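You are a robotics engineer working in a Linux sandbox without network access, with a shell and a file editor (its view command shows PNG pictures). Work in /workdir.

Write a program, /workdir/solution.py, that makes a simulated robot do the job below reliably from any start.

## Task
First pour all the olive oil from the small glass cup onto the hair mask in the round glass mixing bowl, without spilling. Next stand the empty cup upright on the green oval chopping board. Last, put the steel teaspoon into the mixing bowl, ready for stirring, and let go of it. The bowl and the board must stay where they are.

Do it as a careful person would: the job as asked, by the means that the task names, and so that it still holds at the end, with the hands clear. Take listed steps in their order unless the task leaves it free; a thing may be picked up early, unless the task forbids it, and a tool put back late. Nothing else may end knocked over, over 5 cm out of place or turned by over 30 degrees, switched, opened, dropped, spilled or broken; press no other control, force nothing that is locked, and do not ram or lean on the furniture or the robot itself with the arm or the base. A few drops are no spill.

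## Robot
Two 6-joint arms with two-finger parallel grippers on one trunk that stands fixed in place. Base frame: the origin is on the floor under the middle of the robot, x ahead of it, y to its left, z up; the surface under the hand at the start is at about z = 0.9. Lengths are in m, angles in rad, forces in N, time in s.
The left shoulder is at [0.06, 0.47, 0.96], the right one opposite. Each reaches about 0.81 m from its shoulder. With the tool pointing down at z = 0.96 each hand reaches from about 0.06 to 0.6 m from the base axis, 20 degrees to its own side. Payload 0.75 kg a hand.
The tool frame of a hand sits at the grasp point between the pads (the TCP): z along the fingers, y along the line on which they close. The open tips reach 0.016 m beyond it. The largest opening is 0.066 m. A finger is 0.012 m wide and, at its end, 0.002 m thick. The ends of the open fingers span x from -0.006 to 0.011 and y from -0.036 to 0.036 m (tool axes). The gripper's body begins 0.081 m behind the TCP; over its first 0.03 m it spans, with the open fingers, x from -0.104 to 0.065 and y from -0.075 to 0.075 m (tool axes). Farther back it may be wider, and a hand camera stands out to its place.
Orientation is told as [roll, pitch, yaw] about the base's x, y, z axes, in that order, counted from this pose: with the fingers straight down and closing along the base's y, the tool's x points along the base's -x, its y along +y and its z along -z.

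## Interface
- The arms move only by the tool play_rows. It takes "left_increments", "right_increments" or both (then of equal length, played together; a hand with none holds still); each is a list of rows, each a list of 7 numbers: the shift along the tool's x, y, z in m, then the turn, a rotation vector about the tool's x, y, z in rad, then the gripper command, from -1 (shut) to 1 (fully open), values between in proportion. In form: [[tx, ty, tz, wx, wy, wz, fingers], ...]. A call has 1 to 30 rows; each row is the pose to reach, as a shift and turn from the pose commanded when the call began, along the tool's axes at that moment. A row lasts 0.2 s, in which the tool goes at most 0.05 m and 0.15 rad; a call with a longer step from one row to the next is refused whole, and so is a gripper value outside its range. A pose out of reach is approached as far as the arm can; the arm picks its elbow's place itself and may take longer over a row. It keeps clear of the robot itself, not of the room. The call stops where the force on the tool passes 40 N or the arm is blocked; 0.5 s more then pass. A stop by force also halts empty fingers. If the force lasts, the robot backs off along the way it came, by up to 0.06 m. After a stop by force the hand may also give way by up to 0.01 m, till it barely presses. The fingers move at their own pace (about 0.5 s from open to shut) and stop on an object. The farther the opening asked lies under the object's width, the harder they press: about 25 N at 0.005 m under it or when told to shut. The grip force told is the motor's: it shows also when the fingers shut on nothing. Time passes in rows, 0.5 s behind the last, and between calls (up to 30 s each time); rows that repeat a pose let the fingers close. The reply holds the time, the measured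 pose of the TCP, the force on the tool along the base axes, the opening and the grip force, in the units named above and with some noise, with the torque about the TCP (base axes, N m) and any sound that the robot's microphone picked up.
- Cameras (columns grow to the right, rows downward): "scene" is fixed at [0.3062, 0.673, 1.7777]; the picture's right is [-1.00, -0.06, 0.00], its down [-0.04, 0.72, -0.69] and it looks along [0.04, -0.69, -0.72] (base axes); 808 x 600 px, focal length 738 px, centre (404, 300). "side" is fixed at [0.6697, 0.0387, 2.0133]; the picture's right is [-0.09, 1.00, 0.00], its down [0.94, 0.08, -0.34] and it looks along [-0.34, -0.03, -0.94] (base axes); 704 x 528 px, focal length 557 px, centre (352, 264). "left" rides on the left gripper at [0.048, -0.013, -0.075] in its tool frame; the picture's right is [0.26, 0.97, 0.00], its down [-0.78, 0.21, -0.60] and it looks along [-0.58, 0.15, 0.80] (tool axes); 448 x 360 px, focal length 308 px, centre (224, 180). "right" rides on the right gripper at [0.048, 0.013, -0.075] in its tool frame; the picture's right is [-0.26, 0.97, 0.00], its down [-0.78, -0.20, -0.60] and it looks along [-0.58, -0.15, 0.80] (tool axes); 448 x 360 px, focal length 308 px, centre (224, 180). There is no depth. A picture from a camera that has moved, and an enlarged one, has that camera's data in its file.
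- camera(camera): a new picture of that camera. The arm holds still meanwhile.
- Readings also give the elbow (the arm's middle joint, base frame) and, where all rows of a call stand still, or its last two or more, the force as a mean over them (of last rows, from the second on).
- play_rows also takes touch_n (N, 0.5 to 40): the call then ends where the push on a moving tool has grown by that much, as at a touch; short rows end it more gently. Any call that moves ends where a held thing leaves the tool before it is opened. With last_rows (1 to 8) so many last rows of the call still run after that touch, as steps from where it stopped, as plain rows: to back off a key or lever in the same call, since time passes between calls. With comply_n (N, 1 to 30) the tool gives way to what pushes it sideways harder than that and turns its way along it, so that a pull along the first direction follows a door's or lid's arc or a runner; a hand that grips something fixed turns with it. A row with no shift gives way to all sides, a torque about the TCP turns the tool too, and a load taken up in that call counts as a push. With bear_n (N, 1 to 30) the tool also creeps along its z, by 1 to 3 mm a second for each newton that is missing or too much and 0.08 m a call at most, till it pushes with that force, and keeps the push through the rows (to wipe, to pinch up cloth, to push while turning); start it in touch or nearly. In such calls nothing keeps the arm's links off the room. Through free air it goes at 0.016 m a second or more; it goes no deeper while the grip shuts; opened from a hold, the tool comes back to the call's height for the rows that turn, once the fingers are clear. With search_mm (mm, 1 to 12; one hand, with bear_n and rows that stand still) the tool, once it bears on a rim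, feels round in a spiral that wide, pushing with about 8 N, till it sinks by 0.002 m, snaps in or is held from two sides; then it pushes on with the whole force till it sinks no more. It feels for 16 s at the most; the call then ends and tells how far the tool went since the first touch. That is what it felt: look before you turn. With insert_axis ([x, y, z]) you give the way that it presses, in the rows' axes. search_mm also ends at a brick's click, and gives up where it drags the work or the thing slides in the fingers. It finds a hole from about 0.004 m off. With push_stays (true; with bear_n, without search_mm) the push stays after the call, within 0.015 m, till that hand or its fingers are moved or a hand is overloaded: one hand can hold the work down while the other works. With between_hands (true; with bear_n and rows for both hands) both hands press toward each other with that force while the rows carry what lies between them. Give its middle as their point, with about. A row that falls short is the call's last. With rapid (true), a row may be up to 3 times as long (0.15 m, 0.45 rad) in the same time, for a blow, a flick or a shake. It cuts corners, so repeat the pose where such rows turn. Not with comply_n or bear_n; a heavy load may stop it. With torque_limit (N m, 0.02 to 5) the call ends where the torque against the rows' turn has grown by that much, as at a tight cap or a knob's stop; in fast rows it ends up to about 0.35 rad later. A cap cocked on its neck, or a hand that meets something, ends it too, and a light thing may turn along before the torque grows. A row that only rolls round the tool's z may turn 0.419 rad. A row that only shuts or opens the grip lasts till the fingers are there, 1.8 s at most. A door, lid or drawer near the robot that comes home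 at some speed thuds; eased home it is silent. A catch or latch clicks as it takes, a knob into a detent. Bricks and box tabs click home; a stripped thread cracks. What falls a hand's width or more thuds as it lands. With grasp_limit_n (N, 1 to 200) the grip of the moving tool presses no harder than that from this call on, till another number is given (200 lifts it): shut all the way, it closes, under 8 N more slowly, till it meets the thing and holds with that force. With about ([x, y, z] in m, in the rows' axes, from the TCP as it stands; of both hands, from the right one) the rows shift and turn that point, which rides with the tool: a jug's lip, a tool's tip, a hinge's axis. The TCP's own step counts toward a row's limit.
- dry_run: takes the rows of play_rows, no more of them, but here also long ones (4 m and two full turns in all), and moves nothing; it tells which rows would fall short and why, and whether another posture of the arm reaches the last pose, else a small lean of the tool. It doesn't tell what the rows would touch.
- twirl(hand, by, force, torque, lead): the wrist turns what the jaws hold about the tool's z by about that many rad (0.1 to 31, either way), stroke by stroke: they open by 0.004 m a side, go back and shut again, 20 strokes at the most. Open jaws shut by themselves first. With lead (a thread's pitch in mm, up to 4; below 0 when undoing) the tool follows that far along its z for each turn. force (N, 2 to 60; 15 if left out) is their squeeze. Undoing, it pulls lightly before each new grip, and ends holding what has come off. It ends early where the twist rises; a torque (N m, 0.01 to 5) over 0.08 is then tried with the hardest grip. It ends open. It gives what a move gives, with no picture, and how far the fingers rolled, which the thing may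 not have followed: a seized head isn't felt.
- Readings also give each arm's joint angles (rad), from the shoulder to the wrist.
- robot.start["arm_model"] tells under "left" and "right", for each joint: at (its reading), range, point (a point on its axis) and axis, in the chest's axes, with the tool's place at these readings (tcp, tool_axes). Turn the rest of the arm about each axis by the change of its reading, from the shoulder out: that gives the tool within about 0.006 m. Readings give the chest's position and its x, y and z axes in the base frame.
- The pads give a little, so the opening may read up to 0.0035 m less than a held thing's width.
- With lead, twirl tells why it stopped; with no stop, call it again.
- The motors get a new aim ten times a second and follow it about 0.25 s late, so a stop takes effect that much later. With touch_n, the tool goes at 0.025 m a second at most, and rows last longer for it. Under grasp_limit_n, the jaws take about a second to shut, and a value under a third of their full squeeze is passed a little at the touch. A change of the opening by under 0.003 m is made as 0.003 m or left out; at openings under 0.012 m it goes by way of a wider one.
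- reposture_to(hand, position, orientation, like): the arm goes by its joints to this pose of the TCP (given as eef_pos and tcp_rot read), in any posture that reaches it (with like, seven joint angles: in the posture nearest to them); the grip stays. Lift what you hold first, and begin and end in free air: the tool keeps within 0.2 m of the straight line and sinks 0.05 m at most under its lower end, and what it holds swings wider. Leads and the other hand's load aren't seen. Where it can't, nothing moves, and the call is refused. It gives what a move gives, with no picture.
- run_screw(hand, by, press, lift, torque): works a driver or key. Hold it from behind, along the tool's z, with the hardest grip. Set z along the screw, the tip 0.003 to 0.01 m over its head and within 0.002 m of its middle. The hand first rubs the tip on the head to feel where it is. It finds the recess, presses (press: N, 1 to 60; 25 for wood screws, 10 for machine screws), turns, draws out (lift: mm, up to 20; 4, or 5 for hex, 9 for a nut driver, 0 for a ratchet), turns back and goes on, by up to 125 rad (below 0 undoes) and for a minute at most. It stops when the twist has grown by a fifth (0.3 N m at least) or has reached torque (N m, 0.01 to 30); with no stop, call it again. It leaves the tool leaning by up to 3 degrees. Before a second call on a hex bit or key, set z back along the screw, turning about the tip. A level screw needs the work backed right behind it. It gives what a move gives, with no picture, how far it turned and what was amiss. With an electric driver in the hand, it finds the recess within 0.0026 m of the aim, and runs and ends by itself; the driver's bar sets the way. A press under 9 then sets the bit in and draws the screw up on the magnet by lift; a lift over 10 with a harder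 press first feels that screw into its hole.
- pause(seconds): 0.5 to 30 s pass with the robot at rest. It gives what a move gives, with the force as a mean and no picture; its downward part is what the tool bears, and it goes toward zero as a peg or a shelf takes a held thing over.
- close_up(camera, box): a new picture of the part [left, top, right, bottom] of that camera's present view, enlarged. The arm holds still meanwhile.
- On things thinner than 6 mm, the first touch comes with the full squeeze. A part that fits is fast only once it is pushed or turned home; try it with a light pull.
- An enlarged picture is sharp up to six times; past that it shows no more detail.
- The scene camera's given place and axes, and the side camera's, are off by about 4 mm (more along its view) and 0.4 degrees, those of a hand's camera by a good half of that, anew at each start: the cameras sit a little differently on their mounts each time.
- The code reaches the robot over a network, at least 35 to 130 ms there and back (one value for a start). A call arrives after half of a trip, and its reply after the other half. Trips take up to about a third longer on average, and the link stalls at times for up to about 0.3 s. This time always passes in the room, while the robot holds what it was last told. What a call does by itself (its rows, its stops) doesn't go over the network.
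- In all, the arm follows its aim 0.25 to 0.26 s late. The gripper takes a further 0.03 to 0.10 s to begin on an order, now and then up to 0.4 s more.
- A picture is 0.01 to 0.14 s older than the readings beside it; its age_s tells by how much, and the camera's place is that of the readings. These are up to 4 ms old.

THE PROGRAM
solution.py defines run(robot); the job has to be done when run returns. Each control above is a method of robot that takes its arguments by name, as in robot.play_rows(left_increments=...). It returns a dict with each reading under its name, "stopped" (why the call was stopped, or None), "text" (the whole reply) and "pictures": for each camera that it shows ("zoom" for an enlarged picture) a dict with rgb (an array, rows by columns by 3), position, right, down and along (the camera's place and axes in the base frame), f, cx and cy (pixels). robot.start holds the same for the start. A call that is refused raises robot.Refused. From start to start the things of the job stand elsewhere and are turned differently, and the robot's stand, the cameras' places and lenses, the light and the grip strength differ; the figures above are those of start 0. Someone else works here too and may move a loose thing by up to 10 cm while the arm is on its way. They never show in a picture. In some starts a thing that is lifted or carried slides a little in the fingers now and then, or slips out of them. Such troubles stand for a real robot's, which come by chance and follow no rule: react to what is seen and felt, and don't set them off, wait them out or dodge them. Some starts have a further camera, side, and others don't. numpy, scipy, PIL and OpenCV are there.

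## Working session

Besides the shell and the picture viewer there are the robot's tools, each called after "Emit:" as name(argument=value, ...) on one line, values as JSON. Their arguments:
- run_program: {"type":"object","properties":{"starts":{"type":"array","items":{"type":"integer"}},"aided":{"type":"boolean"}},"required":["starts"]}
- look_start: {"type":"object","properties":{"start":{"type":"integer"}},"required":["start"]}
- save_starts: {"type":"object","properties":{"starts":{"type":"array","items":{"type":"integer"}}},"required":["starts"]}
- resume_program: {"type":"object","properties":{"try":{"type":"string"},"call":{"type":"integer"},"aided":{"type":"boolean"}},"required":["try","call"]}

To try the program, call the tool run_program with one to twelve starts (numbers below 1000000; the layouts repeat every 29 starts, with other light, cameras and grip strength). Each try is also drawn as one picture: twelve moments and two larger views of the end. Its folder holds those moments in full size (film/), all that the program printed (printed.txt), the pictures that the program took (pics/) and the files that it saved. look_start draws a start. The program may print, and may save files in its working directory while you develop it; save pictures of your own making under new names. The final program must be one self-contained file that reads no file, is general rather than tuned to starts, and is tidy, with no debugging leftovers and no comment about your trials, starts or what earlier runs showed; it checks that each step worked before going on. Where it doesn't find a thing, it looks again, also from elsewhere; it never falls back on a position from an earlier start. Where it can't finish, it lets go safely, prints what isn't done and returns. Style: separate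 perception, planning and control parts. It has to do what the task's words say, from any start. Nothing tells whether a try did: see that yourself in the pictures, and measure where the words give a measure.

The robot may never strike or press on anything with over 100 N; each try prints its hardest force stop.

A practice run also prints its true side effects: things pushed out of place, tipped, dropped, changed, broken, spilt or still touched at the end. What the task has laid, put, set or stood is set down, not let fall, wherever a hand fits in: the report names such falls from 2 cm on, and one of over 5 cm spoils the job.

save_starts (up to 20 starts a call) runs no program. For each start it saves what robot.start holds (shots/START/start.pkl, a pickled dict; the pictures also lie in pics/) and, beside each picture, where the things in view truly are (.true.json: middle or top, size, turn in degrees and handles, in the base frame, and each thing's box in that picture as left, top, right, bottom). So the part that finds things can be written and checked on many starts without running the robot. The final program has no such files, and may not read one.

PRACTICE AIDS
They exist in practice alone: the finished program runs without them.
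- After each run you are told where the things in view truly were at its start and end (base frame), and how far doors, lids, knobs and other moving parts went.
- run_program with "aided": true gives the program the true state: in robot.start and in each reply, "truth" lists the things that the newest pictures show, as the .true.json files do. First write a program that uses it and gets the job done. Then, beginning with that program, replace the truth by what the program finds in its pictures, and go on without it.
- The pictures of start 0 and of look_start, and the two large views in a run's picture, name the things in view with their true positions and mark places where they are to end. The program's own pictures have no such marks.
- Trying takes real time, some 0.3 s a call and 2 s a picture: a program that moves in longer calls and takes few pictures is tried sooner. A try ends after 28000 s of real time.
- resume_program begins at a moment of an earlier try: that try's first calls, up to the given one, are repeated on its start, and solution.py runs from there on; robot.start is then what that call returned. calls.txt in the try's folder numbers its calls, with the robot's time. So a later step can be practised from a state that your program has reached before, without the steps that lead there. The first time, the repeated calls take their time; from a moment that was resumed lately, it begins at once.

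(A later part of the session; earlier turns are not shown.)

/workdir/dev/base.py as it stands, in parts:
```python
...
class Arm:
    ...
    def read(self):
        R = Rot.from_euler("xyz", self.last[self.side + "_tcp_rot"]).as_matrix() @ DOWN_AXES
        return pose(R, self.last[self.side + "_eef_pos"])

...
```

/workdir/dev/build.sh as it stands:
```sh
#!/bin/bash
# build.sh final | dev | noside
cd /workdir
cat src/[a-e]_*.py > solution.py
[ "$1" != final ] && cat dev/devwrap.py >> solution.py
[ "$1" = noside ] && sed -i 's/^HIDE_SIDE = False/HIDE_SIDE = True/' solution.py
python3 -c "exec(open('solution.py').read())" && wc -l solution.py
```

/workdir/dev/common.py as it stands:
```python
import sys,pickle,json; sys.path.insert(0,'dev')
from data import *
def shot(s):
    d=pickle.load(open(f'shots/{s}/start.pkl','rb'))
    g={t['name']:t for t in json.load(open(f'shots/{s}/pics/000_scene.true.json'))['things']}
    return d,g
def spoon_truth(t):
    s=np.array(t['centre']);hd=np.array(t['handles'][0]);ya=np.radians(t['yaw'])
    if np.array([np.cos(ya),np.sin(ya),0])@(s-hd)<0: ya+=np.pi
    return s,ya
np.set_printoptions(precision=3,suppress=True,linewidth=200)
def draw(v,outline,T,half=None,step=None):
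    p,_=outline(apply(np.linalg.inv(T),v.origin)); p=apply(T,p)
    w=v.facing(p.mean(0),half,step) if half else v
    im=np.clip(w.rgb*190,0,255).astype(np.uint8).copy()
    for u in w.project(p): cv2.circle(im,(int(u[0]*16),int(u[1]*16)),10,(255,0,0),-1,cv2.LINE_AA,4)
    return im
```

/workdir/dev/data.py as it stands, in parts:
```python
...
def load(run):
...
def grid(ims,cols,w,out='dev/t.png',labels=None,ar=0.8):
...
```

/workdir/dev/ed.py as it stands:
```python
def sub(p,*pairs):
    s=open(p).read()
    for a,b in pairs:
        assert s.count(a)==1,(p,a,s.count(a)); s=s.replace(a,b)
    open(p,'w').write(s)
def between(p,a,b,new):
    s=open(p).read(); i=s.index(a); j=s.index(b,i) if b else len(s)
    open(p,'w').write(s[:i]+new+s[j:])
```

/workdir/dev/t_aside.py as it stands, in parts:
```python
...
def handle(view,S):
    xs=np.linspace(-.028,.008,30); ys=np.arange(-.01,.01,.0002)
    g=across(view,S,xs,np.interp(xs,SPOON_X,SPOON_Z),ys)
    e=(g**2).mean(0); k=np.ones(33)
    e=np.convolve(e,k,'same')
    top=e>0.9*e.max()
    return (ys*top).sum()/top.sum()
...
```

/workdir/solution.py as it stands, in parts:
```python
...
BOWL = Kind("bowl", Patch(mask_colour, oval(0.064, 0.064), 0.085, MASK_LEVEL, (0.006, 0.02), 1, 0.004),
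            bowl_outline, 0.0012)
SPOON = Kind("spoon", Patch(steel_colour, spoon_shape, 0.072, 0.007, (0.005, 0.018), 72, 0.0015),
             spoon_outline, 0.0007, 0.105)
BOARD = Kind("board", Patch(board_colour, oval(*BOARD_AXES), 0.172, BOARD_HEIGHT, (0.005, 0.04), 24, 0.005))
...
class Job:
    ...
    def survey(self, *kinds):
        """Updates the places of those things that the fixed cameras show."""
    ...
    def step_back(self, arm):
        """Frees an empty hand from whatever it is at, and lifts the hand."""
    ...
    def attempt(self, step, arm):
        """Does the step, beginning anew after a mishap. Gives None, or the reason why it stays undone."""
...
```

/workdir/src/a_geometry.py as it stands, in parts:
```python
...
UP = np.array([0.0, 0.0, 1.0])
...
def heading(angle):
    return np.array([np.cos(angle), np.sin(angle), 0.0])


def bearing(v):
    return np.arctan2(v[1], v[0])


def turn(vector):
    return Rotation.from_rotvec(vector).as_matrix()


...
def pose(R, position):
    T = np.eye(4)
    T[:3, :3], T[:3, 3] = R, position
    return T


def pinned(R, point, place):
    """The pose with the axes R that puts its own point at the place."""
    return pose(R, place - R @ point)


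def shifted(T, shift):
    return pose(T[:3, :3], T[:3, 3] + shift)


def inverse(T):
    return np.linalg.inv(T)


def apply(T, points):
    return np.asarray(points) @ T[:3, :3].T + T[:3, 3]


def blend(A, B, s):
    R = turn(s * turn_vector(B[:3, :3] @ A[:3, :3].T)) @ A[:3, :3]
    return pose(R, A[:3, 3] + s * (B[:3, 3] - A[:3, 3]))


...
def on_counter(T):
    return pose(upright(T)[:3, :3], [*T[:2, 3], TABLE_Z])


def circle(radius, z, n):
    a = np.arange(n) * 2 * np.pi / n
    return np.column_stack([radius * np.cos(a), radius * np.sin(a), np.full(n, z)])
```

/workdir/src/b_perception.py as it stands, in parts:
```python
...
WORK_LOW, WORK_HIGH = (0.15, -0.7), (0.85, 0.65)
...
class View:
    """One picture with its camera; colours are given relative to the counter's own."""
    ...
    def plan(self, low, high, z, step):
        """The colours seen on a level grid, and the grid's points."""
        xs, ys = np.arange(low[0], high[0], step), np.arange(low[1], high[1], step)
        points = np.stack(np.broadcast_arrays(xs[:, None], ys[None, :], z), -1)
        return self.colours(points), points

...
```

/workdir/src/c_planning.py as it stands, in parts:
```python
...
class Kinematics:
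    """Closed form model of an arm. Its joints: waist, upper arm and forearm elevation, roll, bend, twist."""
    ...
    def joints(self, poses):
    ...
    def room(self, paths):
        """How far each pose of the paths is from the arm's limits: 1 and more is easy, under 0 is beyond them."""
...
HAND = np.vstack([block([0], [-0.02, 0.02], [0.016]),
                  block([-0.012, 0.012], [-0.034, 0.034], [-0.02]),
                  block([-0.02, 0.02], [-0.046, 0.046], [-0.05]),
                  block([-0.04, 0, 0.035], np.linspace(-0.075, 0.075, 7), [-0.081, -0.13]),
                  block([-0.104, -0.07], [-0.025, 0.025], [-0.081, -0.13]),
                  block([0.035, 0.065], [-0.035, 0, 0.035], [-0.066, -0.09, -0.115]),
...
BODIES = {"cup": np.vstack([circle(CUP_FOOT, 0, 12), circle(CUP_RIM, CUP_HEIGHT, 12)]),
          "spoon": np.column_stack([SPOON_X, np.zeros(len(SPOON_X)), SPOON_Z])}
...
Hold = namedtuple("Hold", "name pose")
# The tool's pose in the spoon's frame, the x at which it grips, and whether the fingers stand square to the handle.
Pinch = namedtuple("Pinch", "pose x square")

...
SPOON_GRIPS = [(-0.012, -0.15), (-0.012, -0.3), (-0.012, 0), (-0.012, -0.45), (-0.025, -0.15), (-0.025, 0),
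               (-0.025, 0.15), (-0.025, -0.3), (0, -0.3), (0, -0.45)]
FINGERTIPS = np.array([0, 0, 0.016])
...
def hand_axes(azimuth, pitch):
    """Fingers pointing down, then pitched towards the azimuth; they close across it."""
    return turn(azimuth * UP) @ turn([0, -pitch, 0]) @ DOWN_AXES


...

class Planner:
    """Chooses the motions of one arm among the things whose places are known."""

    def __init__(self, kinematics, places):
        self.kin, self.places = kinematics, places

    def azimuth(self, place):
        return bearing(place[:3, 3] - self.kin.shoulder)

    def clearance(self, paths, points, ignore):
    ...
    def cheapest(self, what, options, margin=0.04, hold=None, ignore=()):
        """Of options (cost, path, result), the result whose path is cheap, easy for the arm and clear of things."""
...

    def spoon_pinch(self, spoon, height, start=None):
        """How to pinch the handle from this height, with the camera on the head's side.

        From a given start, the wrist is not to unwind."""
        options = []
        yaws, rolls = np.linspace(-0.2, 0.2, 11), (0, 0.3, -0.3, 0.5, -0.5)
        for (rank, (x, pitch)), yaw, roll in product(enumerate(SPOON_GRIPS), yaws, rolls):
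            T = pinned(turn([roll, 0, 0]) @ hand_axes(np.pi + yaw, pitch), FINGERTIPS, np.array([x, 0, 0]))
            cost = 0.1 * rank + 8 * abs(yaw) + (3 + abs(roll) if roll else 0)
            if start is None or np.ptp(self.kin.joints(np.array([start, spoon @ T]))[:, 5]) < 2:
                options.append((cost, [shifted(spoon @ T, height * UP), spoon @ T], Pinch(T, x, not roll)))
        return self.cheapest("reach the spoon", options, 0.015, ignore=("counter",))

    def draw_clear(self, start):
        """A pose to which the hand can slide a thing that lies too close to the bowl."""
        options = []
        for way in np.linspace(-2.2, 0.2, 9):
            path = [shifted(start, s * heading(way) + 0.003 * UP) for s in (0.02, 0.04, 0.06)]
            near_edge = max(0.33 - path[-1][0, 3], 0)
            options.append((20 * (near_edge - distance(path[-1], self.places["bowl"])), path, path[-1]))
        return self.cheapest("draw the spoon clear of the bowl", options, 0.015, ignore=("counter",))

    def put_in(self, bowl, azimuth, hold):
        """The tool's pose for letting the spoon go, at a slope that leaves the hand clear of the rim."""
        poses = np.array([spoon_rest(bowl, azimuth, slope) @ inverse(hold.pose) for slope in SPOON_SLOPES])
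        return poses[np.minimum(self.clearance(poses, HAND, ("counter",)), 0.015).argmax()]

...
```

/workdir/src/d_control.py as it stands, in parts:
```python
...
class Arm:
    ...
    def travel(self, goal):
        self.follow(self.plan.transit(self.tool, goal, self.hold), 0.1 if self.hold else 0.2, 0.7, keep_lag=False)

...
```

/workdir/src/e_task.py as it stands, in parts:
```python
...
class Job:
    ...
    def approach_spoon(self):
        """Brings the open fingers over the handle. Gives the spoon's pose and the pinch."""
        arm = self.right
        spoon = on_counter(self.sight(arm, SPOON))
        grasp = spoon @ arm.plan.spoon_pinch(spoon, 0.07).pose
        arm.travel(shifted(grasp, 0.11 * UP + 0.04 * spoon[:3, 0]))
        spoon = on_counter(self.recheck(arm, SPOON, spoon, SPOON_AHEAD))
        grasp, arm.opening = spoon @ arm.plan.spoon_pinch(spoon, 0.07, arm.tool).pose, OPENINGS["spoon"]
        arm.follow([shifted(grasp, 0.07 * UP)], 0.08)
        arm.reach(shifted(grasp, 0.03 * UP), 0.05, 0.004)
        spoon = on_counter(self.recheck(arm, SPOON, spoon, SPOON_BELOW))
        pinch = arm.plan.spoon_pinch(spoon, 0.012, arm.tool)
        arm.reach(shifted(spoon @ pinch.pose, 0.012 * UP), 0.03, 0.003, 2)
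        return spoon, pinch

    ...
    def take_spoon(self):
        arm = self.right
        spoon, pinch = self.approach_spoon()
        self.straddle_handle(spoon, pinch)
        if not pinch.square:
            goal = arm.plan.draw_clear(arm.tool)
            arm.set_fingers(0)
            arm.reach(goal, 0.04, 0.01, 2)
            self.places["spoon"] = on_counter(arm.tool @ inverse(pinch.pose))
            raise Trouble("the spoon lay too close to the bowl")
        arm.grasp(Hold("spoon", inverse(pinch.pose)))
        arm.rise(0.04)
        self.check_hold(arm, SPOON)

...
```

View /workdir/dev/t.png

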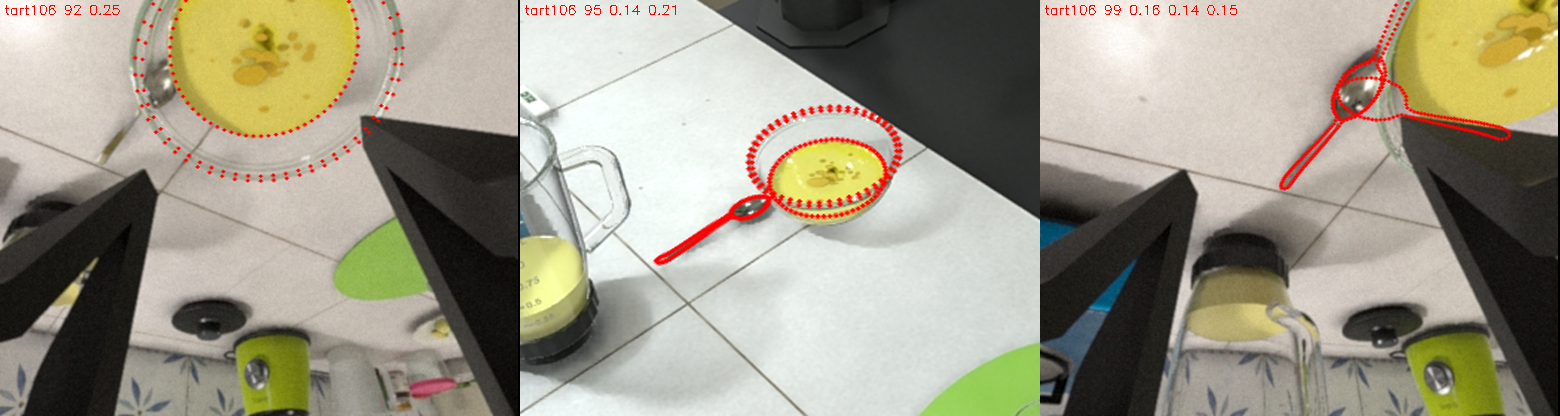

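```bash
cd /workdir; cat > dev/t_106.py <<'E'
exec(open('dev/rep.py').read().split("if __name__")[0])
L=pickle.load(open('runs/024_start106/log.pkl','rb'))
pl=L[100]['places']; print({k:v[:3,3].round(3) for k,v in pl.items()})
K=Kinematics(L[0]['arm_model']['right'],np.array(L[0]['chest position']))
P=Planner(K,pl); spoon=on_counter(pl['spoon']); print(np.degrees(bearing(spoon[:3,0])))
for t in L[0]['truth']: print(t['name'],t.get('centre'),t.get('size'),t.get('yaw'))
for x,pitch in product((-.012,-.025,-.04,-.055),(-.45,-.3,-.15,0,.15,.3)):
    T=pinned(hand_axes(np.pi,pitch),FINGERTIPS,np.array([x,0,0])); path=np.array([shifted(spoon@T,.07*UP),spoon@T])
    print(x,pitch,K.room(path).round(2),'bowl',P.clearance(path,HAND,('counter','jug')).round(3),'jug',P.clearance(path,HAND,('counter','bowl')).round(3))
E
python3 dev/t_106.py
```

```text
{'bowl': array([ 0.376, -0.053,  0.903]), 'board': array([0.463, 0.338, 0.9  ]), 'cup': array([0.459, 0.339, 0.909]), 'jug': array([ 0.677, -0.137,  0.9  ]), 'spoon': array([ 0.5  , -0.109,  0.901])}
178.39606581050168
small glass cup [0.39, 0.144, 0.925] [0.079, 0.077, 0.051] -144.0
glass mixing bowl [0.37, -0.067, 0.936] [0.168, 0.166, 0.071] 127.0
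green chopping board None [0.18, 0.16] 0.0
teaspoon [0.409, -0.296, 0.907] [0.14, 0.029, 0.014] -74.0
oval chopping board [0.47, 0.338, 0.902] [0.343, 0.248, 0.005] 0.0
probe thermometer [0.525, -0.54, 0.907] [0.196, 0.024, 0.015] -90.0
outer ring knob [0.591, -0.642, 0.958] None None
piece of avocado [0.571, 0.616, 0.917] [0.044, 0.027, 0.021] -150.0
inner ring knob [0.621, -0.344, 0.958] None None
piece of avocado [0.565, 0.663, 0.915] [0.048, 0.035, 0.018] -70.0
piece of avocado [0.622, 0.605, 0.917] [0.042, 0.032, 0.022] 60.0
side plate [0.6, 0.64, 0.91] [0.2, 0.197, 0.02] -90.0
piece of avocado [0.605, 0.645, 0.917] [0.042, 0.028, 0.022] -15.0
-0.012 -0.45 [-2.37 -1.87] bowl [0.056 0.044] jug [-0.08  -0.102]
-0.012 -0.3 [-1.81 -1.26] bowl [0.056 0.031] jug [-0.073 -0.087]
-0.012 -0.15 [-1.21 -0.61] bowl [0.056 0.02 ] jug [-0.062 -0.069]
-0.012 0 [-0.56  0.06] bowl [0.055 0.011] jug [-0.049 -0.049]
-0.012 0.15 [0.11 0.75] bowl [0.049 0.   ] jug [-0.033 -0.033]
-0.012 0.3 [0.79 1.43] bowl [ 0.044 -0.003] jug [-0.015 -0.015]
-0.025 -0.45 [-2.66 -2.17] bowl [0.069 0.054] jug [-0.093 -0.105]
-0.025 -0.3 [-2.09 -1.55] bowl [0.069 0.039] jug [-0.086 -0.1  ]
-0.025 -0.15 [-1.48 -0.9 ] bowl [0.069 0.025] jug [-0.075 -0.082]
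-0.025 0 [-0.83 -0.21] bowl [0.065 0.011] jug [-0.058 -0.062]
-0.025 0.15 [-0.15  0.48] bowl [0.06 0.  ] jug [-0.044 -0.046]
-0.025 0.3 [0.54 1.18] bowl [ 0.054 -0.002] jug [-0.028 -0.028]
-0.04 -0.45 [-3.   -2.52] bowl [0.084 0.067] jug [-0.108 -0.108]
-0.04 -0.3 [-2.43 -1.89] bowl [0.084 0.051] jug [-0.093 -0.105]
-0.04 -0.15 [-1.8  -1.23] bowl [0.084 0.036] jug [-0.075 -0.096]
-0.04 0 [-1.14 -0.54] bowl [0.078 0.02 ] jug [-0.058 -0.077]
-0.04 0.15 [-0.45  0.17] bowl [0.071 0.006] jug [-0.044 -0.061]
-0.04 0.3 [0.25 0.87] bowl [ 0.058 -0.004] jug [-0.032 -0.043]
-0.055 -0.45 [-3.34 -2.87] bowl [0.099 0.08 ] jug [-0.096 -0.106]
-0.055 -0.3 [-2.76 -2.24] bowl [0.099 0.065] jug [-0.093 -0.104]
-0.055 -0.15 [-2.13 -1.56] bowl [0.097 0.049] jug [-0.075 -0.105]
-0.055 0 [-1.46 -0.86] bowl [0.087 0.034] jug [-0.058 -0.092]
-0.055 0.15 [-0.76 -0.15] bowl [0.073 0.021] jug [-0.044 -0.076]
-0.055 0.3 [-0.05  0.57] bowl [0.059 0.011] jug [-0.032 -0.058]
```

```bash
cd /workdir; cat > dev/t_jug.py <<'E'
exec(open('dev/rep.py').read().split("if __name__")[0])
ims=[];lab=[]
for s in range(0,29,2):
    d,g=shot(s)
    cam='side' if 'side' in d['pictures'] else 'scene'
    v=View(d['pictures'][cam]); b=np.array(g['oval chopping board']['centre'])
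    j=np.array([b[0]+.213,b[1]-.455,1.02])
    rgb,pts=v.plan(j[:2]-.2,j[:2]+.2,1.05,.0015)
    im=np.clip(rgb*170,0,255).astype(np.uint8).copy()
    c=im.shape[0]//2
    cv2.circle(im,(c,c),int(.11/.0015),(255,0,0),1); cv2.circle(im,(c,c),int(.075/.0015),(255,0,0),1)
    ims.append(im); lab.append(f'{s} {cam}')
grid(ims,5,300,labels=lab)
E
python3 dev/t_jug.py; python3 -c "
import json
for t in json.load(open('/workdir/shots/0/pics/000_scene.true.json'))['things']: print(t['name'],t.get('centre'),t.get('size'),t.get('yaw'))"
```

```text
small glass cup [0.392, 0.056, 0.925] [0.079, 0.077, 0.051] -1.0
glass mixing bowl [0.424, -0.084, 0.936] [0.168, 0.166, 0.071] 3.0
green chopping board None [0.18, 0.16] 0.0
teaspoon [0.443, -0.383, 0.907] [0.14, 0.029, 0.014] -7.0
probe thermometer [0.525, -0.64, 0.907] [0.196, 0.024, 0.015] -90.0
piece of avocado [0.571, 0.516, 0.917] [0.044, 0.027, 0.021] -150.0
piece of avocado [0.565, 0.563, 0.915] [0.048, 0.035, 0.018] -70.0
inner ring knob [0.621, -0.444, 0.958] None None
oval chopping board [0.47, 0.238, 0.902] [0.343, 0.248, 0.005] 0.0
piece of avocado [0.605, 0.545, 0.917] [0.042, 0.028, 0.022] -15.0
side plate [0.6, 0.54, 0.91] [0.2, 0.197, 0.02] -90.0
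piece of avocado [0.622, 0.505, 0.917] [0.042, 0.032, 0.022] 60.0
piece of avocado [0.614, 0.583, 0.919] [0.032, 0.032, 0.025] 140.0
piece of avocado [0.646, 0.535, 0.917] [0.039, 0.028, 0.021] -80.0
outer ring knob [0.591, -0.742, 0.958] None None
slice of banana [0.585, 0.713, 0.915] [0.028, 0.032, 0.018] -11.0
```

View /workdir/dev/t.png

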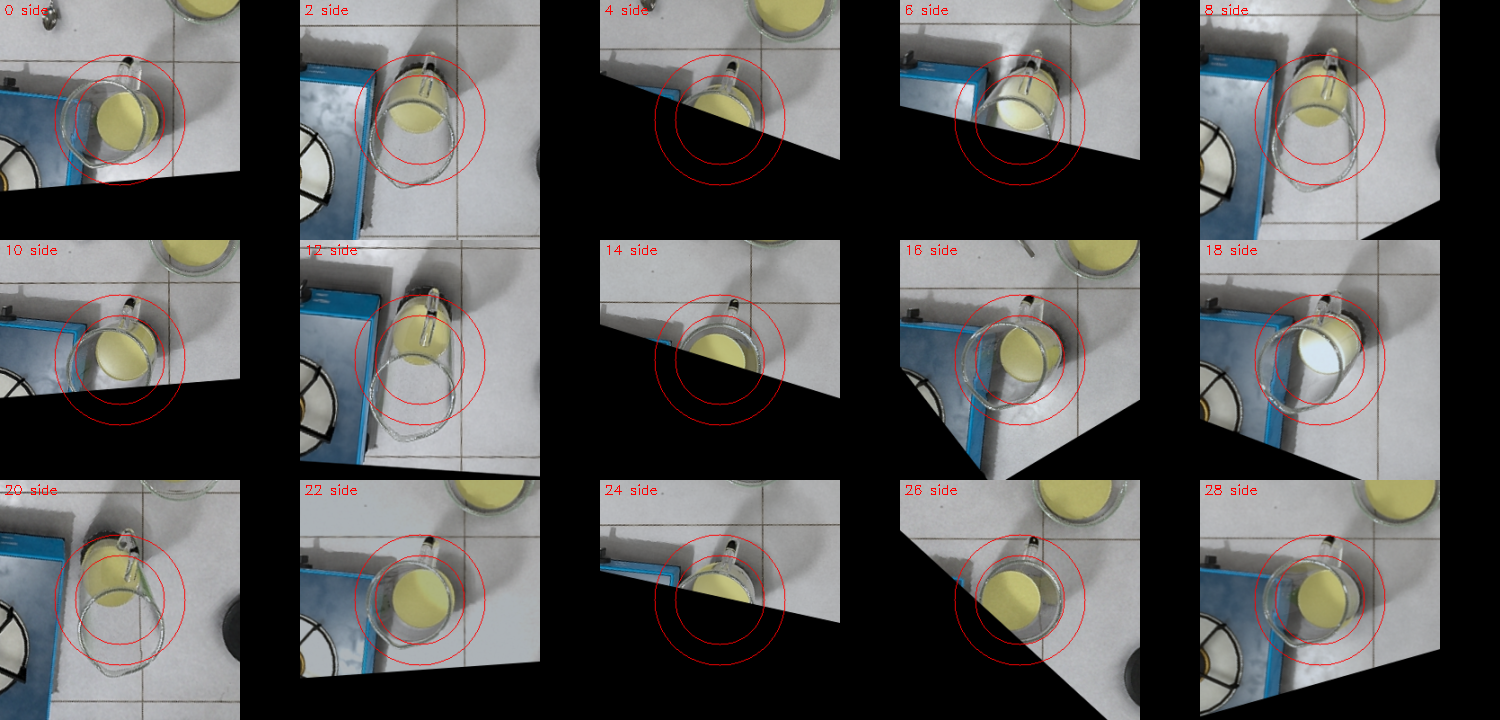

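```bash
cd /workdir; cp -r src dev/src_bak_024; python3 - <<'E'
exec(open('dev/ed.py').read())
between('src/c_planning.py','    def spoon_pinch(self','    def put_in(self','''    def spoon_pinch(self, spoon, height, start=None):
        """How to pinch the handle from this height. From a given start, the wrist is not to unwind."""
        options = []
        for cost, pinch in spoon_pinches():
            grasp = spoon @ pinch.pose
            if start is None or np.ptp(self.kin.joints(np.array([start, grasp]))[:, 5]) < 2:
                options.append((cost, [shifted(grasp, height * UP), grasp], pinch))
        return self.cheapest("reach the spoon", options, 0.015, ignore=("counter",))

    def draw_clear(self, start, pinch):
        """A tool pose to which the pinched spoon can be slid, so that it can then be taken squarely."""
        options, square = [], inverse(pinch.pose) @ handle_pinch(*SPOON_GRIPS[0], np.pi, 0)
        for way, far, yaw in product(np.linspace(-2.8, 0.4, 9), (0.06, 0.1, 0.14), np.linspace(-1.2, 1.2, 5)):
            goal = pose(turn(yaw * UP) @ start[:3, :3], start[:3, 3] + far * heading(way) + 0.003 * UP)
            spoon = apply(goal @ inverse(pinch.pose), BODIES["spoon"])
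            grasp = np.array([shifted(goal @ square, 0.07 * UP), goal @ square])
            ease = min(self.kin.room(grasp).min(), self.clearance(grasp, HAND, ("counter",)).min() / 0.03, 1)
            if WORK_LOW[0] + 0.13 < spoon[:, 0].min():
                path = [blend(start, goal, s) for s in (0.25, 0.5, 0.75, 1)]
                options.append((10 * far + 0.5 * abs(yaw) - 4 * ease, path, goal))
        return self.cheapest("draw the spoon clear", options, 0.015, ignore=("counter",))

''')
sub('src/c_planning.py',('''class Planner:''','''def handle_pinch(x, pitch, azimuth, roll):
    """The tool's pose, in the spoon's frame, with the fingertips on the counter beside the handle."""
    return pinned(turn([roll, 0, 0]) @ hand_axes(azimuth, pitch), FINGERTIPS, np.array([x, 0, 0]))


def spoon_pinches():
    """The ways to pinch the handle, with their costs. A square pinch has the camera on the head's side."""
    for (rank, (x, pitch)), yaw in product(enumerate(SPOON_GRIPS), np.linspace(-0.2, 0.2, 11)):
        yield 0.1 * rank + 8 * abs(yaw), Pinch(handle_pinch(x, pitch, np.pi + yaw, 0), x, True)
    slants = (0, 0.25, -0.25, 0.5, -0.5)
    for x, pitch, side, yaw, roll in product((-0.012, -0.035), slants, (np.pi, 0), (0, 0.2, -0.2), slants):
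        yield 5 + abs(pitch) + 3 * abs(yaw) + 3 * abs(roll), Pinch(handle_pinch(x, pitch, side + yaw, roll), x, False)


class Planner:'''))
E
cat > dev/t_sweep.py <<'E'
import sys
for f in 'a_geometry b_perception c_planning'.split(): exec(open(f'src/{f}.py').read())
exec(open('dev/common.py').read())
import time, collections
rng=np.random.default_rng(int(sys.argv[1]) if len(sys.argv)>1 else 0); C=collections.Counter(); bad=[]; t=time.time()
for s in range(29):
    d,g=shot(s)
    P=lambda n,yaw=0:pose(turn(yaw*UP),[*g[n]['centre'][:2],.9])
    sp,ya=spoon_truth(g['teaspoon'])
    places=dict(bowl=P('glass mixing bowl'),board=P('oval chopping board')); places['jug']=shifted(places['board'],[.213,-.455,0]); places['cup']=places['board']
    R=Planner(Kinematics(d['arm_model']['right'],np.array(d['chest position'])),places)
    b=places['bowl'][:3,3]; n=0
    while n<12:
        u=rng.uniform(0,1); p=sp*(1-u)+b*u+rng.normal(size=3)*.05; p[2]=.9
        S=pose(turn(rng.uniform(-np.pi,np.pi)*UP),p); pts=apply(S,BODIES['spoon'])
        if np.linalg.norm((pts-b)[:,:2],axis=1).min()<.055 or np.linalg.norm((pts-places['jug'][:3,3])[:,:2],axis=1).min()<.075 or pts[:,0].max()>.6 or pts[:,0].min()<.26: continue
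        n+=1; hist=''; S0=S
        try:
            for k in range(3):
                pn=R.spoon_pinch(S,.07)
                if pn.square: hist+='S'; break
                hist+='r' if pn.pose[0,0]<0 else 'n'
                G=R.draw_clear(S@pn.pose,pn); S=on_counter(G@inverse(pn.pose))
        except Trouble as e: hist+='!'+str(e)[-12:]
        C[hist]+=1
        if not hist.endswith('S'): bad.append((s,hist,S0[:2,3].round(3),round(np.degrees(bearing(S0[:3,0]))),(S0[:2,3]-b[:2]).round(3)))
print(C,time.time()-t)
for b in bad: print(*b)
E
python3 dev/t_sweep.py
```

```text
Counter({'S': 259, '!ch the spoon': 52, 'nS': 18, 'rS': 18, 'r! spoon clear': 1}) 12.407679557800293
0 !ch the spoon [ 0.499 -0.019] 120 [0.075 0.065]
0 !ch the spoon [ 0.368 -0.148] -59 [-0.056 -0.064]
0 !ch the spoon [ 0.377 -0.175] -72 [-0.047 -0.091]
0 !ch the spoon [ 0.509 -0.116] -142 [ 0.085 -0.032]
0 !ch the spoon [ 0.465 -0.145] 0 [ 0.041 -0.061]
1 !ch the spoon [ 0.461 -0.136] -43 [-0.009 -0.086]
2 !ch the spoon [0.452 0.028] 112 [0.045 0.052]
3 !ch the spoon [ 0.369 -0.028] 91 [-0.101  0.022]
3 !ch the spoon [ 0.431 -0.098] 149 [-0.039 -0.048]
3 !ch the spoon [ 0.441 -0.13 ] -27 [-0.029 -0.08 ]
4 !ch the spoon [ 0.527 -0.024] 47 [ 0.057 -0.024]
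4 !ch the spoon [ 0.492 -0.068] -140 [ 0.022 -0.068]
5 !ch the spoon [ 0.43  -0.194] -26 [-0.016 -0.101]
5 !ch the spoon [ 0.505 -0.119] -86 [ 0.059 -0.026]
5 !ch the spoon [ 0.377 -0.082] 55 [-0.069  0.011]
5 !ch the spoon [ 0.404 -0.152] 133 [-0.042 -0.059]
5 !ch the spoon [ 0.499 -0.174] -19 [ 0.053 -0.081]
6 !ch the spoon [ 0.423 -0.086] -177 [-0.047 -0.086]
7 !ch the spoon [ 0.386 -0.038] 162 [-0.084 -0.038]
7 !ch the spoon [0.419 0.063] 79 [-0.051  0.063]
10 !ch the spoon [ 0.48  -0.168] 22 [ 0.01  -0.068]
10 !ch the spoon [ 0.442 -0.036] -155 [-0.028  0.064]
11 !ch the spoon [ 0.385 -0.093] 159 [-0.039 -0.079]
11 !ch the spoon [ 0.396 -0.064] 133 [-0.028 -0.05 ]
11 !ch the spoon [ 0.356 -0.007] 120 [-0.068  0.007]
11 !ch the spoon [ 0.442 -0.069] 14 [ 0.018 -0.055]
11 !ch the spoon [ 0.456 -0.085] -125 [ 0.032 -0.071]
12 !ch the spoon [ 0.467 -0.069] -100 [ 0.06  -0.042]
12 !ch the spoon [ 0.434 -0.109] -169 [ 0.027 -0.082]
12 !ch the spoon [ 0.369 -0.101] -165 [-0.038 -0.074]
12 !ch the spoon [ 0.389 -0.12 ] -30 [-0.018 -0.093]
13 !ch the spoon [ 0.395 -0.049] -62 [-0.062 -0.064]
13 !ch the spoon [ 0.545 -0.031] -130 [ 0.088 -0.046]
14 !ch the spoon [ 0.382 -0.074] 169 [-0.06  -0.049]
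14 !ch the spoon [ 0.43  -0.094] 179 [-0.012 -0.069]
14 !ch the spoon [ 0.351 -0.069] 151 [-0.091 -0.044]
14 !ch the spoon [ 0.397 -0.103] -65 [-0.045 -0.078]
14 !ch the spoon [ 0.451 -0.082] -175 [ 0.009 -0.057]
14 !ch the spoon [0.516 0.032] 109 [0.074 0.057]
15 !ch the spoon [ 0.396 -0.16 ] 149 [-0.074 -0.06 ]
15 !ch the spoon [ 0.458 -0.185] -163 [-0.012 -0.085]
16 !ch the spoon [ 0.534 -0.101] -121 [ 0.064 -0.101]
19 !ch the spoon [ 0.363 -0.163] -44 [-0.007 -0.096]
19 !ch the spoon [ 0.334 -0.137] -169 [-0.036 -0.07 ]
21 !ch the spoon [ 0.466 -0.033] 30 [ 0.067 -0.043]
22 !ch the spoon [ 0.384 -0.072] -73 [-0.07  -0.067]
22 r! spoon clear [0.399 0.084] 75 [-0.055  0.089]
24 !ch the spoon [ 0.412 -0.084] 168 [ 0.    -0.064]
26 !ch the spoon [0.468 0.057] 179 [-0.002  0.107]
27 !ch the spoon [ 0.42  -0.206] -125 [ 0.029 -0.085]
27 !ch the spoon [ 0.294 -0.122] 101 [-0.097 -0.001]
28 !ch the spoon [ 0.396 -0.073] 149 [-0.074 -0.073]
28 !ch the spoon [0.526 0.101] 157 [0.056 0.101]
```

```bash
cd /workdir; python3 - <<'E'
exec(open('dev/ed.py').read())
sub('src/c_planning.py',('''    for x, pitch, side, yaw, roll in product((-0.012, -0.035), slants, (np.pi, 0), (0, 0.2, -0.2), slants):
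''','''    for x, side, pitch, yaw, roll in product((-0.012, -0.035, 0.01), (np.pi, 0), slants, slants, slants):
'''))
E
python3 dev/t_sweep.py | awk 'NR==1 || NR%2==0' | cut -c1-150;  sed -i 's/product((-0.012, -0.035, 0.01)/product((-0.012, -0.035, 0.01, -0.055)/' src/c_planning.py; python3 dev/t_sweep.py | head -1
```

```text
Counter({'S': 259, 'nS': 47, '!ch the spoon': 31, 'rS': 9, 'r! spoon clear': 1, 'n! spoon clear': 1}) 28.55869483947754
0 !ch the spoon [ 0.499 -0.019] 120 [0.075 0.065]
0 r! spoon clear [ 0.509 -0.116] -142 [ 0.085 -0.032]
2 !ch the spoon [0.452 0.028] 112 [0.045 0.052]
3 !ch the spoon [ 0.441 -0.13 ] -27 [-0.029 -0.08 ]
4 !ch the spoon [ 0.492 -0.068] -140 [ 0.022 -0.068]
5 !ch the spoon [ 0.404 -0.152] 133 [-0.042 -0.059]
10 !ch the spoon [ 0.48  -0.168] 22 [ 0.01  -0.068]
11 !ch the spoon [ 0.385 -0.093] 159 [-0.039 -0.079]
11 !ch the spoon [ 0.356 -0.007] 120 [-0.068  0.007]
11 !ch the spoon [ 0.456 -0.085] -125 [ 0.032 -0.071]
13 !ch the spoon [ 0.395 -0.049] -62 [-0.062 -0.064]
14 !ch the spoon [ 0.382 -0.074] 169 [-0.06  -0.049]
14 !ch the spoon [ 0.451 -0.082] -175 [ 0.009 -0.057]
15 !ch the spoon [ 0.458 -0.185] -163 [-0.012 -0.085]
21 !ch the spoon [ 0.466 -0.033] 30 [ 0.067 -0.043]
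26 !ch the spoon [0.468 0.057] 179 [-0.002  0.107]
28 !ch the spoon [0.526 0.101] 157 [0.056 0.101]
Counter({'S': 259, 'nS': 51, '!ch the spoon': 24, 'rS': 12, 'r! spoon clear': 1, 'n! spoon clear': 1}) 38.77903866767883
```

```bash
cd /workdir; python3 - <<'E'
exec(open('dev/ed.py').read())
sub('src/c_planning.py',('''    for x, side, pitch, yaw, roll in product((-0.012, -0.035, 0.01, -0.055), (np.pi, 0), slants, slants, slants):
        yield 5 + abs(pitch) + 3 * abs(yaw) + 3 * abs(roll), Pinch(handle_pinch(x, pitch, side + yaw, roll), x, False)
''','''    for x, side, pitch, yaw, roll in product((-0.012, 0.01, -0.035, -0.055), (np.pi, 0), slants, slants, slants):
        cost = 5 + 20 * abs(x + 0.012) + abs(pitch) + 3 * abs(yaw) + 3 * abs(roll)
        yield cost, Pinch(handle_pinch(x, pitch, side + yaw, roll), x, False)
'''),('''# The tool's pose in the spoon's frame, the x at which it grips, and whether the fingers stand square to the handle.
''','''# The tool's pose in the spoon's frame and the x at which it grips. A pinch that is not square only serves to slide it.
'''))
sub('src/e_task.py',('''        arm.travel(shifted(grasp, 0.11 * UP + 0.04 * spoon[:3, 0]))
''','''        arm.travel(shifted(grasp, 0.11 * UP + 0.04 * max(grasp[:3, 0] @ spoon[:3, 0], 0) * spoon[:3, 0]))
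'''),('arm.plan.draw_clear(arm.tool)','arm.plan.draw_clear(arm.tool, pinch)'),('the spoon lay too close to the bowl','the spoon lay too close to other things'))
E
cat dev/x_drop.py; ls dev; python3 dev/t_plan.py | cut -c1-260 | awk '{print $1, $0 ~ /!!/, $0 ~ /True/}' | tr '\n' ';'; head -5 runs/024_start106/calls.txt; sed -n 86,92p runs/024_start106/calls.txt | cut -c1-150
```

```text
def _run(robot):
    job = Job(robot); arm = job.right
    job.survey(BOWL, BOARD, CUP, SPOON)
    rnd = np.random.default_rng(int(abs(job.places["bowl"][1, 3]) * 1e5))
    bowl = upright(job.sight(arm, BOWL), BOWL_HEIGHT, 0)
    def pick():
        job.survey(SPOON); job.take_spoon()
    for k in range(9):
        n = len(LOG)
        why = job.attempt(pick, arm)
        if why:
            print("FAILED", k, why); break
        for _ in range(20):
            a = rnd.uniform(-2.3, -1.4)
            p = bowl[:3, 3] + rnd.uniform(0.125, 0.24) * heading(a)
            if p[0] < 0.34 or p[0] > 0.5: continue
            T = pose(turn(rnd.uniform(-np.pi, np.pi) * UP) @ turn([0, rnd.uniform(0, 0.5), 0]), [p[0], p[1], 0.9 + rnd.uniform(0.05, 0.12)]) @ inverse(arm.hold.pose)
            if arm.plan.kin.room(T[None])[0] < 0.8 or arm.plan.clearance(T[None], body(arm.hold), ("spoon",))[0] < 0.02: continue
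            try:
                arm.carry(T); arm.release(0.012)
                arm.plan.places["spoon"] = pose(np.eye(3), [*arm.tool[:2, 3], TABLE_Z])
            except Trouble as t:
                if arm.hold: continue
            break
        job.step_back(arm)
    job.attempt(lambda: job.withdraw(arm), arm)
a.png
b.png
base.py
build.sh
camerr.py
coarse.py
col.py
common.py
data.py
devwrap.py
ed.py
exp1.py
exp2.py
exp3.py
hb.pkl
logger.py
m_scene_0.png
m_scene_16.png
m_side_0.png
mk_hb.py
mont.py
o1.txt
percept.py
reach.py
rep.py
show.py
src_bak_024
summ.py
t.png
t_106.py
t_25.py
t_acc.py
t_aside.py
t_bs.py
t_cal.py
t_cc.py
t_cl.py
t_coarse.py
t_cup.py
t_drop.py
t_drop2.py
t_ec.py
t_false.py
t_find.py
t_gl.py
t_h.py
t_hb.py
t_hb2.py
t_held.py
t_jug.py
t_left.py
t_plan.py
t_r1.py
t_rc.py
t_rel.py
t_sg.py
t_sh.py
t_sp.py
t_sp2.py
t_sum.py
t_sweep.py
t_td.py
t_x.py
tile.py
view.py
x_cupneg.py
x_drop.py
x_grip.py
0 0 1;1 0 1;2 0 1;3 0 1;4 0 1;5 0 1;6 0 1;7 0 1;8 0 1;9 0 1;10 0 1;11 0 1;12 0 1;13 0 1;14 0 1;15 0 1;16 0 1;17 0 1;18 0 1;19 0 1;20 0 1;21 0 1;22 0 1;23 0 1;24 0 1;25 0 1;26 0 1;27 0 1;28 0 1;1 0.1 s camera
2 6.0 s play_rows
3 6.1 s camera
4 8.6 s play_rows
5 8.6 s camera
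86 132.6 s play_rows
87 132.7 s camera
88 136.8 s play_rows
89 138.5 s play_rows
90 141.3 s play_rows
91 142.8 s play_rows
92 142.9 s camera
```

```bash
cd /workdir; python3 - <<'E'
import pickle,pprint
L=pickle.load(open('runs/024_start106/log.pkl','rb'))
import numpy as np, json
am=json.dumps(L[0]['arm_model'],default=lambda o:o.tolist())
open('dev/x_resume.py','w').write('''
import json
def _run(robot):
    robot.start.setdefault("arm_model", json.loads(%r))
    robot.start.setdefault("chest position", %r)
    robot.start["pictures"] = {"scene": None}
    job = Job(robot); arm = job.right
    arm.opening = 0; arm.pickup = arm.tool
    job.survey(BOWL, BOARD, SPOON); job.step_back(arm)
    print(job.attempt(job.put_spoon, arm))
'''%(am,list(map(float,L[0]['chest position']))))
E
dev/build.sh noside && cat dev/x_resume.py >> solution.py
```

```text
1218 solution.py
```

Emit:
resume_program(try="024_start106", call=88, aided=true)

```text
start 106: the program ran to its end; ended at 240 s after 72 calls; force stops 0; side effects: none; picture: runs/025_start106/film.png
truly, at the start (base frame, m): small glass cup middle [0.39, 0.144, 0.925], turned -144.0 degrees; glass mixing bowl middle [0.37, -0.067, 0.936], turned 127.0 degrees; green chopping board top [0.485, 0.34, 0.905], turned 0.0 degrees; teaspoon middle [0.409, -0.296, 0.907], turned -74.0 degrees; oval chopping board middle [0.47, 0.338, 0.902], turned 0.0 degrees; probe thermometer middle [0.525, -0.54, 0.907], turned -90.0 degrees; outer ring knob middle [0.591, -0.642, 0.958], turned to 0.0 degrees (shut 0.0, open 150.0); piece of avocado middle [0.571, 0.616, 0.917], turned -150.0 degrees; inner ring knob middle [0.621, -0.344, 0.958], turned to 0.0 degrees (shut 0.0, open 150.0); piece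 of avocado middle [0.565, 0.663, 0.915], turned -70.0 degrees; piece of avocado middle [0.622, 0.605, 0.917], turned 60.0 degrees; side plate middle [0.6, 0.64, 0.91], turned -90.0 degrees; piece of avocado middle [0.605, 0.645, 0.917], turned -15.0 degrees
truly, at the end (base frame, m): small glass cup middle [0.46, 0.341, 0.93], turned -125.0 degrees; glass mixing bowl middle [0.37, -0.067, 0.936], turned 127.0 degrees; green chopping board top [0.485, 0.34, 0.905], turned 0.0 degrees; teaspoon middle [0.395, -0.03, 0.949], turned -130.0 degrees; probe thermometer middle [0.525, -0.54, 0.907], turned -90.0 degrees; oval chopping board middle [0.47, 0.338, 0.902], turned 0.0 degrees; outer ring knob middle [0.591, -0.642, 0.958], turned to 0.0 degrees (shut 0.0, open 150.0); piece of avocado middle [0.571, 0.616, 0.917], turned -150.0 degrees; inner ring knob middle [0.621, -0.344, 0.958], turned to 0.0 degrees (shut 0.0, open 150.0); piece of avocado middle [0.565, 0.663, 0.915], turned -70.0 degrees; piece of avocado middle [0.622, 0.605, 0.917], turned 60.0 degrees; side plate middle [0.6, 0.64, 0.91], turned -90.0 degrees; piece of avocado middle [0.605, 0.645, 0.917], turned -15.0 degrees
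truly, parts that move: outer ring knob turns from 0 (shut) to 150 (open) degrees: 0 at the start, 0 to 0 on the way, 0 at the end; inner ring knob turns from 0 (shut) to 150 (open) degrees: 0 at the start, 0 to 0 on the way, 0 at the end; blender speed dial turns from 0 (shut) to 100 (open) degrees: 0 at the start, 0 to 0 on the way, 0 at the end
trouble at 20 the spoon's handle does not show between the fingers
None
```

```bash
cd /workdir; python3 dev/rep.py 025_start106 0 50 | grep -v touch_down | cut -c1-200
```

```text
0  
1 _run>survey scene {bowl 0.14 0.97 [364 -67 974] d[-1 -2 4] r[ 0  0 -2]} {spoon 0.21 1.00 [486 -121 900] d[0 -6 0] r[ 0  0 -1]}
2 _run>step_back>release>set_fingers  t141 [393 -131 1030] lag[1 1 0] w32.0 Fz-2 | [494 -118 907] tilt 5 z[899 915]
3 _run>step_back>rise>reach  t144 [392 -132 1114] lag[1 2 -4] w32.0 Fz-13 | [494 -118 907] tilt 5 z[899 915]
4 run>put_spoon>spoon_in_bowl>travel  t146 [322 -123 1113] lag[-2 -2 7] w66.0 Fz9 | [494 -118 907] tilt 5 z[899 915]
5 _run>put_spoon>spoon_in_bowl right {bowl 0.25 0.76 [374 -56 973] d[11 11 -1] r[ 2 -1  3]}
6 run>put_spoon>spoon_in_bowl>travel  t148 [285 -171 1116] lag[-1 -2 4] w66.0 Fz8 | [494 -118 907] tilt 5 z[899 915]
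7 _run>put_spoon>spoon_in_bowl right {bowl 0.19 0.89 [373 -56 974] d[9 10 1] r[ 2 -1  1]}
8 _run>put_spoon>survey scene {bowl 0.14 0.98 [365 -65 975] d[0 0 5] r[ 0  0 -3]} {spoon 0.21 1.00 [487 -121 900] d[1 -6 0] r[0 0 0]}
9 run>put_spoon>sight>look_at>travel  t152 [293 -160 1119] lag[4 5 -3] w66.0 Fz-7 | [494 -118 907] tilt 5 z[899 915]
10 _run>put_spoon>sight>look_at right {bowl 0.20 0.93 [374 -56 974] d[-3 -3 4] r[ 2 -1 -2]}
11 pproach_spoon>sight>look_at>travel  t154 [408 -185 1049] lag[2 1 -8] w66.0 Fz4 | [494 -118 907] tilt 5 z[899 915]
12 spoon>approach_spoon>sight>look_at right {spoon 0.15 1.00 [498 -110 904] d[-5 -1 4] r[-1  0  3]} {spoon 0.14 0.55 [402 -124 910] d[-11 -4 10] r[ 0 -3 -5]} {spoon 0.18 0.63 [444 -57 915] d[-9 0 15] 
13 n>take_spoon>approach_spoon>travel  t161 [488 -115 1030] lag[1 1 -4] w66.0 Fz-10 | [494 -118 907] tilt 5 z[899 915]
14 >take_spoon>approach_spoon>recheck right {spoon 0.20 0.65 [488 -110 899] d[-10 0 -1] r[-2 -1 -2]}
15 ut_spoon>take_spoon>approach_spoon  t163 [480 -113 965] lag[-2 1 16] w32.0 Fz4 | [471 -203 907] tilt 2 z[900 915]
16 on>take_spoon>approach_spoon>reach  t164 [478 -114 946] lag[-1 1 15] w32.0 Fz1 | [471 -203 907] tilt 5 z[899 915]
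17 >take_spoon>approach_spoon>recheck right {spoon 0.11 0.68 [496 -101 900] d[8 9 0] r[ 1  0 -3]}
18 on>take_spoon>approach_spoon>reach  t167 [502 -102 946] lag[0 2 -4] w32.0 Fz-5 | [471 -203 907] tilt 5 z[899 915]
19 on>take_spoon>approach_spoon>reach  t169 [504 -100 928] lag[1 0 -4] w32.0 Fz-4 | [471 -203 907] tilt 5 z[899 915]
20 t_spoon>take_spoon>straddle_handle right the spoon's handle does not show between the fingers
21 _run>step_back>rise>reach  t172 [482 -120 984] lag[-1 1 20] w32.0 Fz-8 | [471 -203 907] tilt 5 z[899 915]
22 _run>step_back>rise>reach  t173 [481 -118 1011] lag[-2 0 17] w32.0 Fz2 | [471 -203 907] tilt 5 z[899 915]
23 run>put_spoon>spoon_in_bowl>travel  t178 [334 -109 1112] lag[-3 -2 9] w66.0 Fz9 | [471 -203 907] tilt 5 z[899 915]
24 _run>put_spoon>spoon_in_bowl right {bowl 0.27 0.68 [375 -56 972] d[1 0 -2] r[ 0  0 -3]}
25 run>put_spoon>spoon_in_bowl>travel  t179 [297 -157 1115] lag[-1 -2 5] w66.0 Fz8 | [471 -203 907] tilt 5 z[899 915]
26 _run>put_spoon>spoon_in_bowl right {bowl 0.22 0.93 [374 -55 973] d[0 1 -1] r[-1 -1  2]}
27 _run>put_spoon>survey scene {bowl 0.14 0.97 [363 -66 974] d[-2 -1 4] r[ 0  0 -2]} {spoon 0.22 1.00 [463 -207 900] d[-2 -3 0] r[ 0  0 -5]} {spoon 0.10 1.00 [366 -207 902] d[-10 -4 2] r[0 0 5]} {spoo
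28 run>put_spoon>sight>look_at>travel  t183 [297 -156 1115] lag[-1 0 2] w66.0 Fz8 | [471 -203 907] tilt 5 z[899 915]
29 _run>put_spoon>sight>look_at right {bowl 0.22 0.94 [374 -55 973] d[-2 -2 3] r[ 2 -1  0]}
30 pproach_spoon>sight>look_at>travel  t186 [380 -260 1037] lag[0 -1 4] w66.0 Fz4 | [471 -203 907] tilt 5 z[899 915]
31 spoon>approach_spoon>sight>look_at right {spoon 0.18 1.00 [482 -193 899] d[9 1 -1] r[-8  1  2]} {spoon 0.16 0.59 [372 -192 917] d[-17 -14 17] r[-1 -3  3]} {spoon 0.10 1.00 [529 -200 882] d[-13 16 -
32 n>take_spoon>approach_spoon>travel  t190 [455 -186 1029] lag[1 1 -3] w66.0 Fz-7 | [471 -203 907] tilt 5 z[899 915]
33 >take_spoon>approach_spoon>recheck right {spoon 0.19 0.87 [475 -202 898] d[-8 -9 -2] r[ 0  0 -2]}
34 ut_spoon>take_spoon>approach_spoon  t192 [487 -204 990] lag[0 -1 -7] w32.0 Fz6 | [471 -203 907] tilt 5 z[899 915]
35 on>take_spoon>approach_spoon>reach  t194 [486 -206 947] lag[0 -1 -9] w32.0 Fz6 | [471 -203 907] tilt 5 z[899 915]
36 >take_spoon>approach_spoon>recheck right {spoon 0.19 0.66 [474 -204 898] d[-1 -2 -2] r[1 0 0]}
37 on>take_spoon>approach_spoon>reach  t196 [485 -207 927] lag[0 -2 -7] w32.0 Fz5 | [471 -203 907] tilt 5 z[899 915]
38 t_spoon>take_spoon>straddle_handle right
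46 t_spoon>take_spoon>straddle_handle right
47 ake_spoon>straddle_handle>sidestep  t203 [486 -208 919] lag[1 1 -4] w32.0 Fz-3 | [471 -203 907] tilt 5 z[899 915]
48 ake_spoon>straddle_handle>sidestep  t204 [486 -207 920] lag[1 1 -4] w32.0 Fz-3 | [471 -203 907] tilt 5 z[899 915]
```

Emit:
resume_program(try="024_start106", call=88, aided=true)

```text
start 106: the program ran to its end; ended at 199 s after 38 calls; force stops 0; side effects: teaspoon was dropped, not set down; teaspoon was let fall 5 cm into its place; picture: runs/026_start106/film.png
truly, at the start (base frame, m): small glass cup middle [0.39, 0.144, 0.925], turned -144.0 degrees; glass mixing bowl middle [0.37, -0.067, 0.936], turned 127.0 degrees; green chopping board top [0.485, 0.34, 0.905], turned 0.0 degrees; teaspoon middle [0.409, -0.296, 0.907], turned -74.0 degrees; oval chopping board middle [0.47, 0.338, 0.902], turned 0.0 degrees; probe thermometer middle [0.525, -0.54, 0.907], turned -90.0 degrees; outer ring knob middle [0.591, -0.642, 0.958], turned to 0.0 degrees (shut 0.0, open 150.0); piece of avocado middle [0.571, 0.616, 0.917], turned -150.0 degrees; inner ring knob middle [0.621, -0.344, 0.958], turned to 0.0 degrees (shut 0.0, open 150.0); piece of avocado middle [0.565, 0.663, 0.915], turned -70.0 degrees; piece of avocado middle [0.622, 0.605, 0.917], turned 60.0 degrees; side plate middle [0.6, 0.64, 0.91], turned -90.0 degrees; piece of avocado middle [0.605, 0.645, 0.917], turned -15.0 degrees
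truly, at the end (base frame, m): small glass cup middle [0.46, 0.341, 0.93], turned -125.0 degrees; glass mixing bowl middle [0.37, -0.067, 0.936], turned 127.0 degrees; green chopping board top [0.485, 0.34, 0.905], turned 0.0 degrees; teaspoon middle [0.462, -0.114, 0.907], turned -114.0 degrees; probe thermometer middle [0.525, -0.54, 0.907], turned -90.0 degrees; outer ring knob middle [0.591, -0.642, 0.958], turned to 0.0 degrees (shut 0.0, open 150.0); inner ring knob middle [0.621, -0.344, 0.958], turned to 0.0 degrees (shut 0.0, open 150.0); oval chopping board middle [0.47, 0.338, 0.902], turned 0.0 degrees; gas stove middle [0.771, -0.522, 0.964], turned -96.0 degrees; milk pan middle [0.703, -0.694, 1.077], turned -150.0 degrees; piece of avocado middle [0.571, 0.616, 0.917], turned -150.0 degrees; piece of avocado middle [0.565, 0.663, 0.915], turned -70.0 degrees; piece of avocado middle [0.622, 0.605, 0.917], turned 60.0 degrees; side plate middle [0.6, 0.64, 0.91], turned -90.0 degrees; piece of avocado middle [0.605, 0.645, 0.917], turned -15.0 degrees
truly, parts that move: outer ring knob turns from 0 (shut) to 150 (open) degrees: 0 at the start, 0 to 0 on the way, 0 at the end; inner ring knob turns from 0 (shut) to 150 (open) degrees: 0 at the start, 0 to 0 on the way, 0 at the end
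trouble at 38 the spoon was not found
the spoon was not found
```

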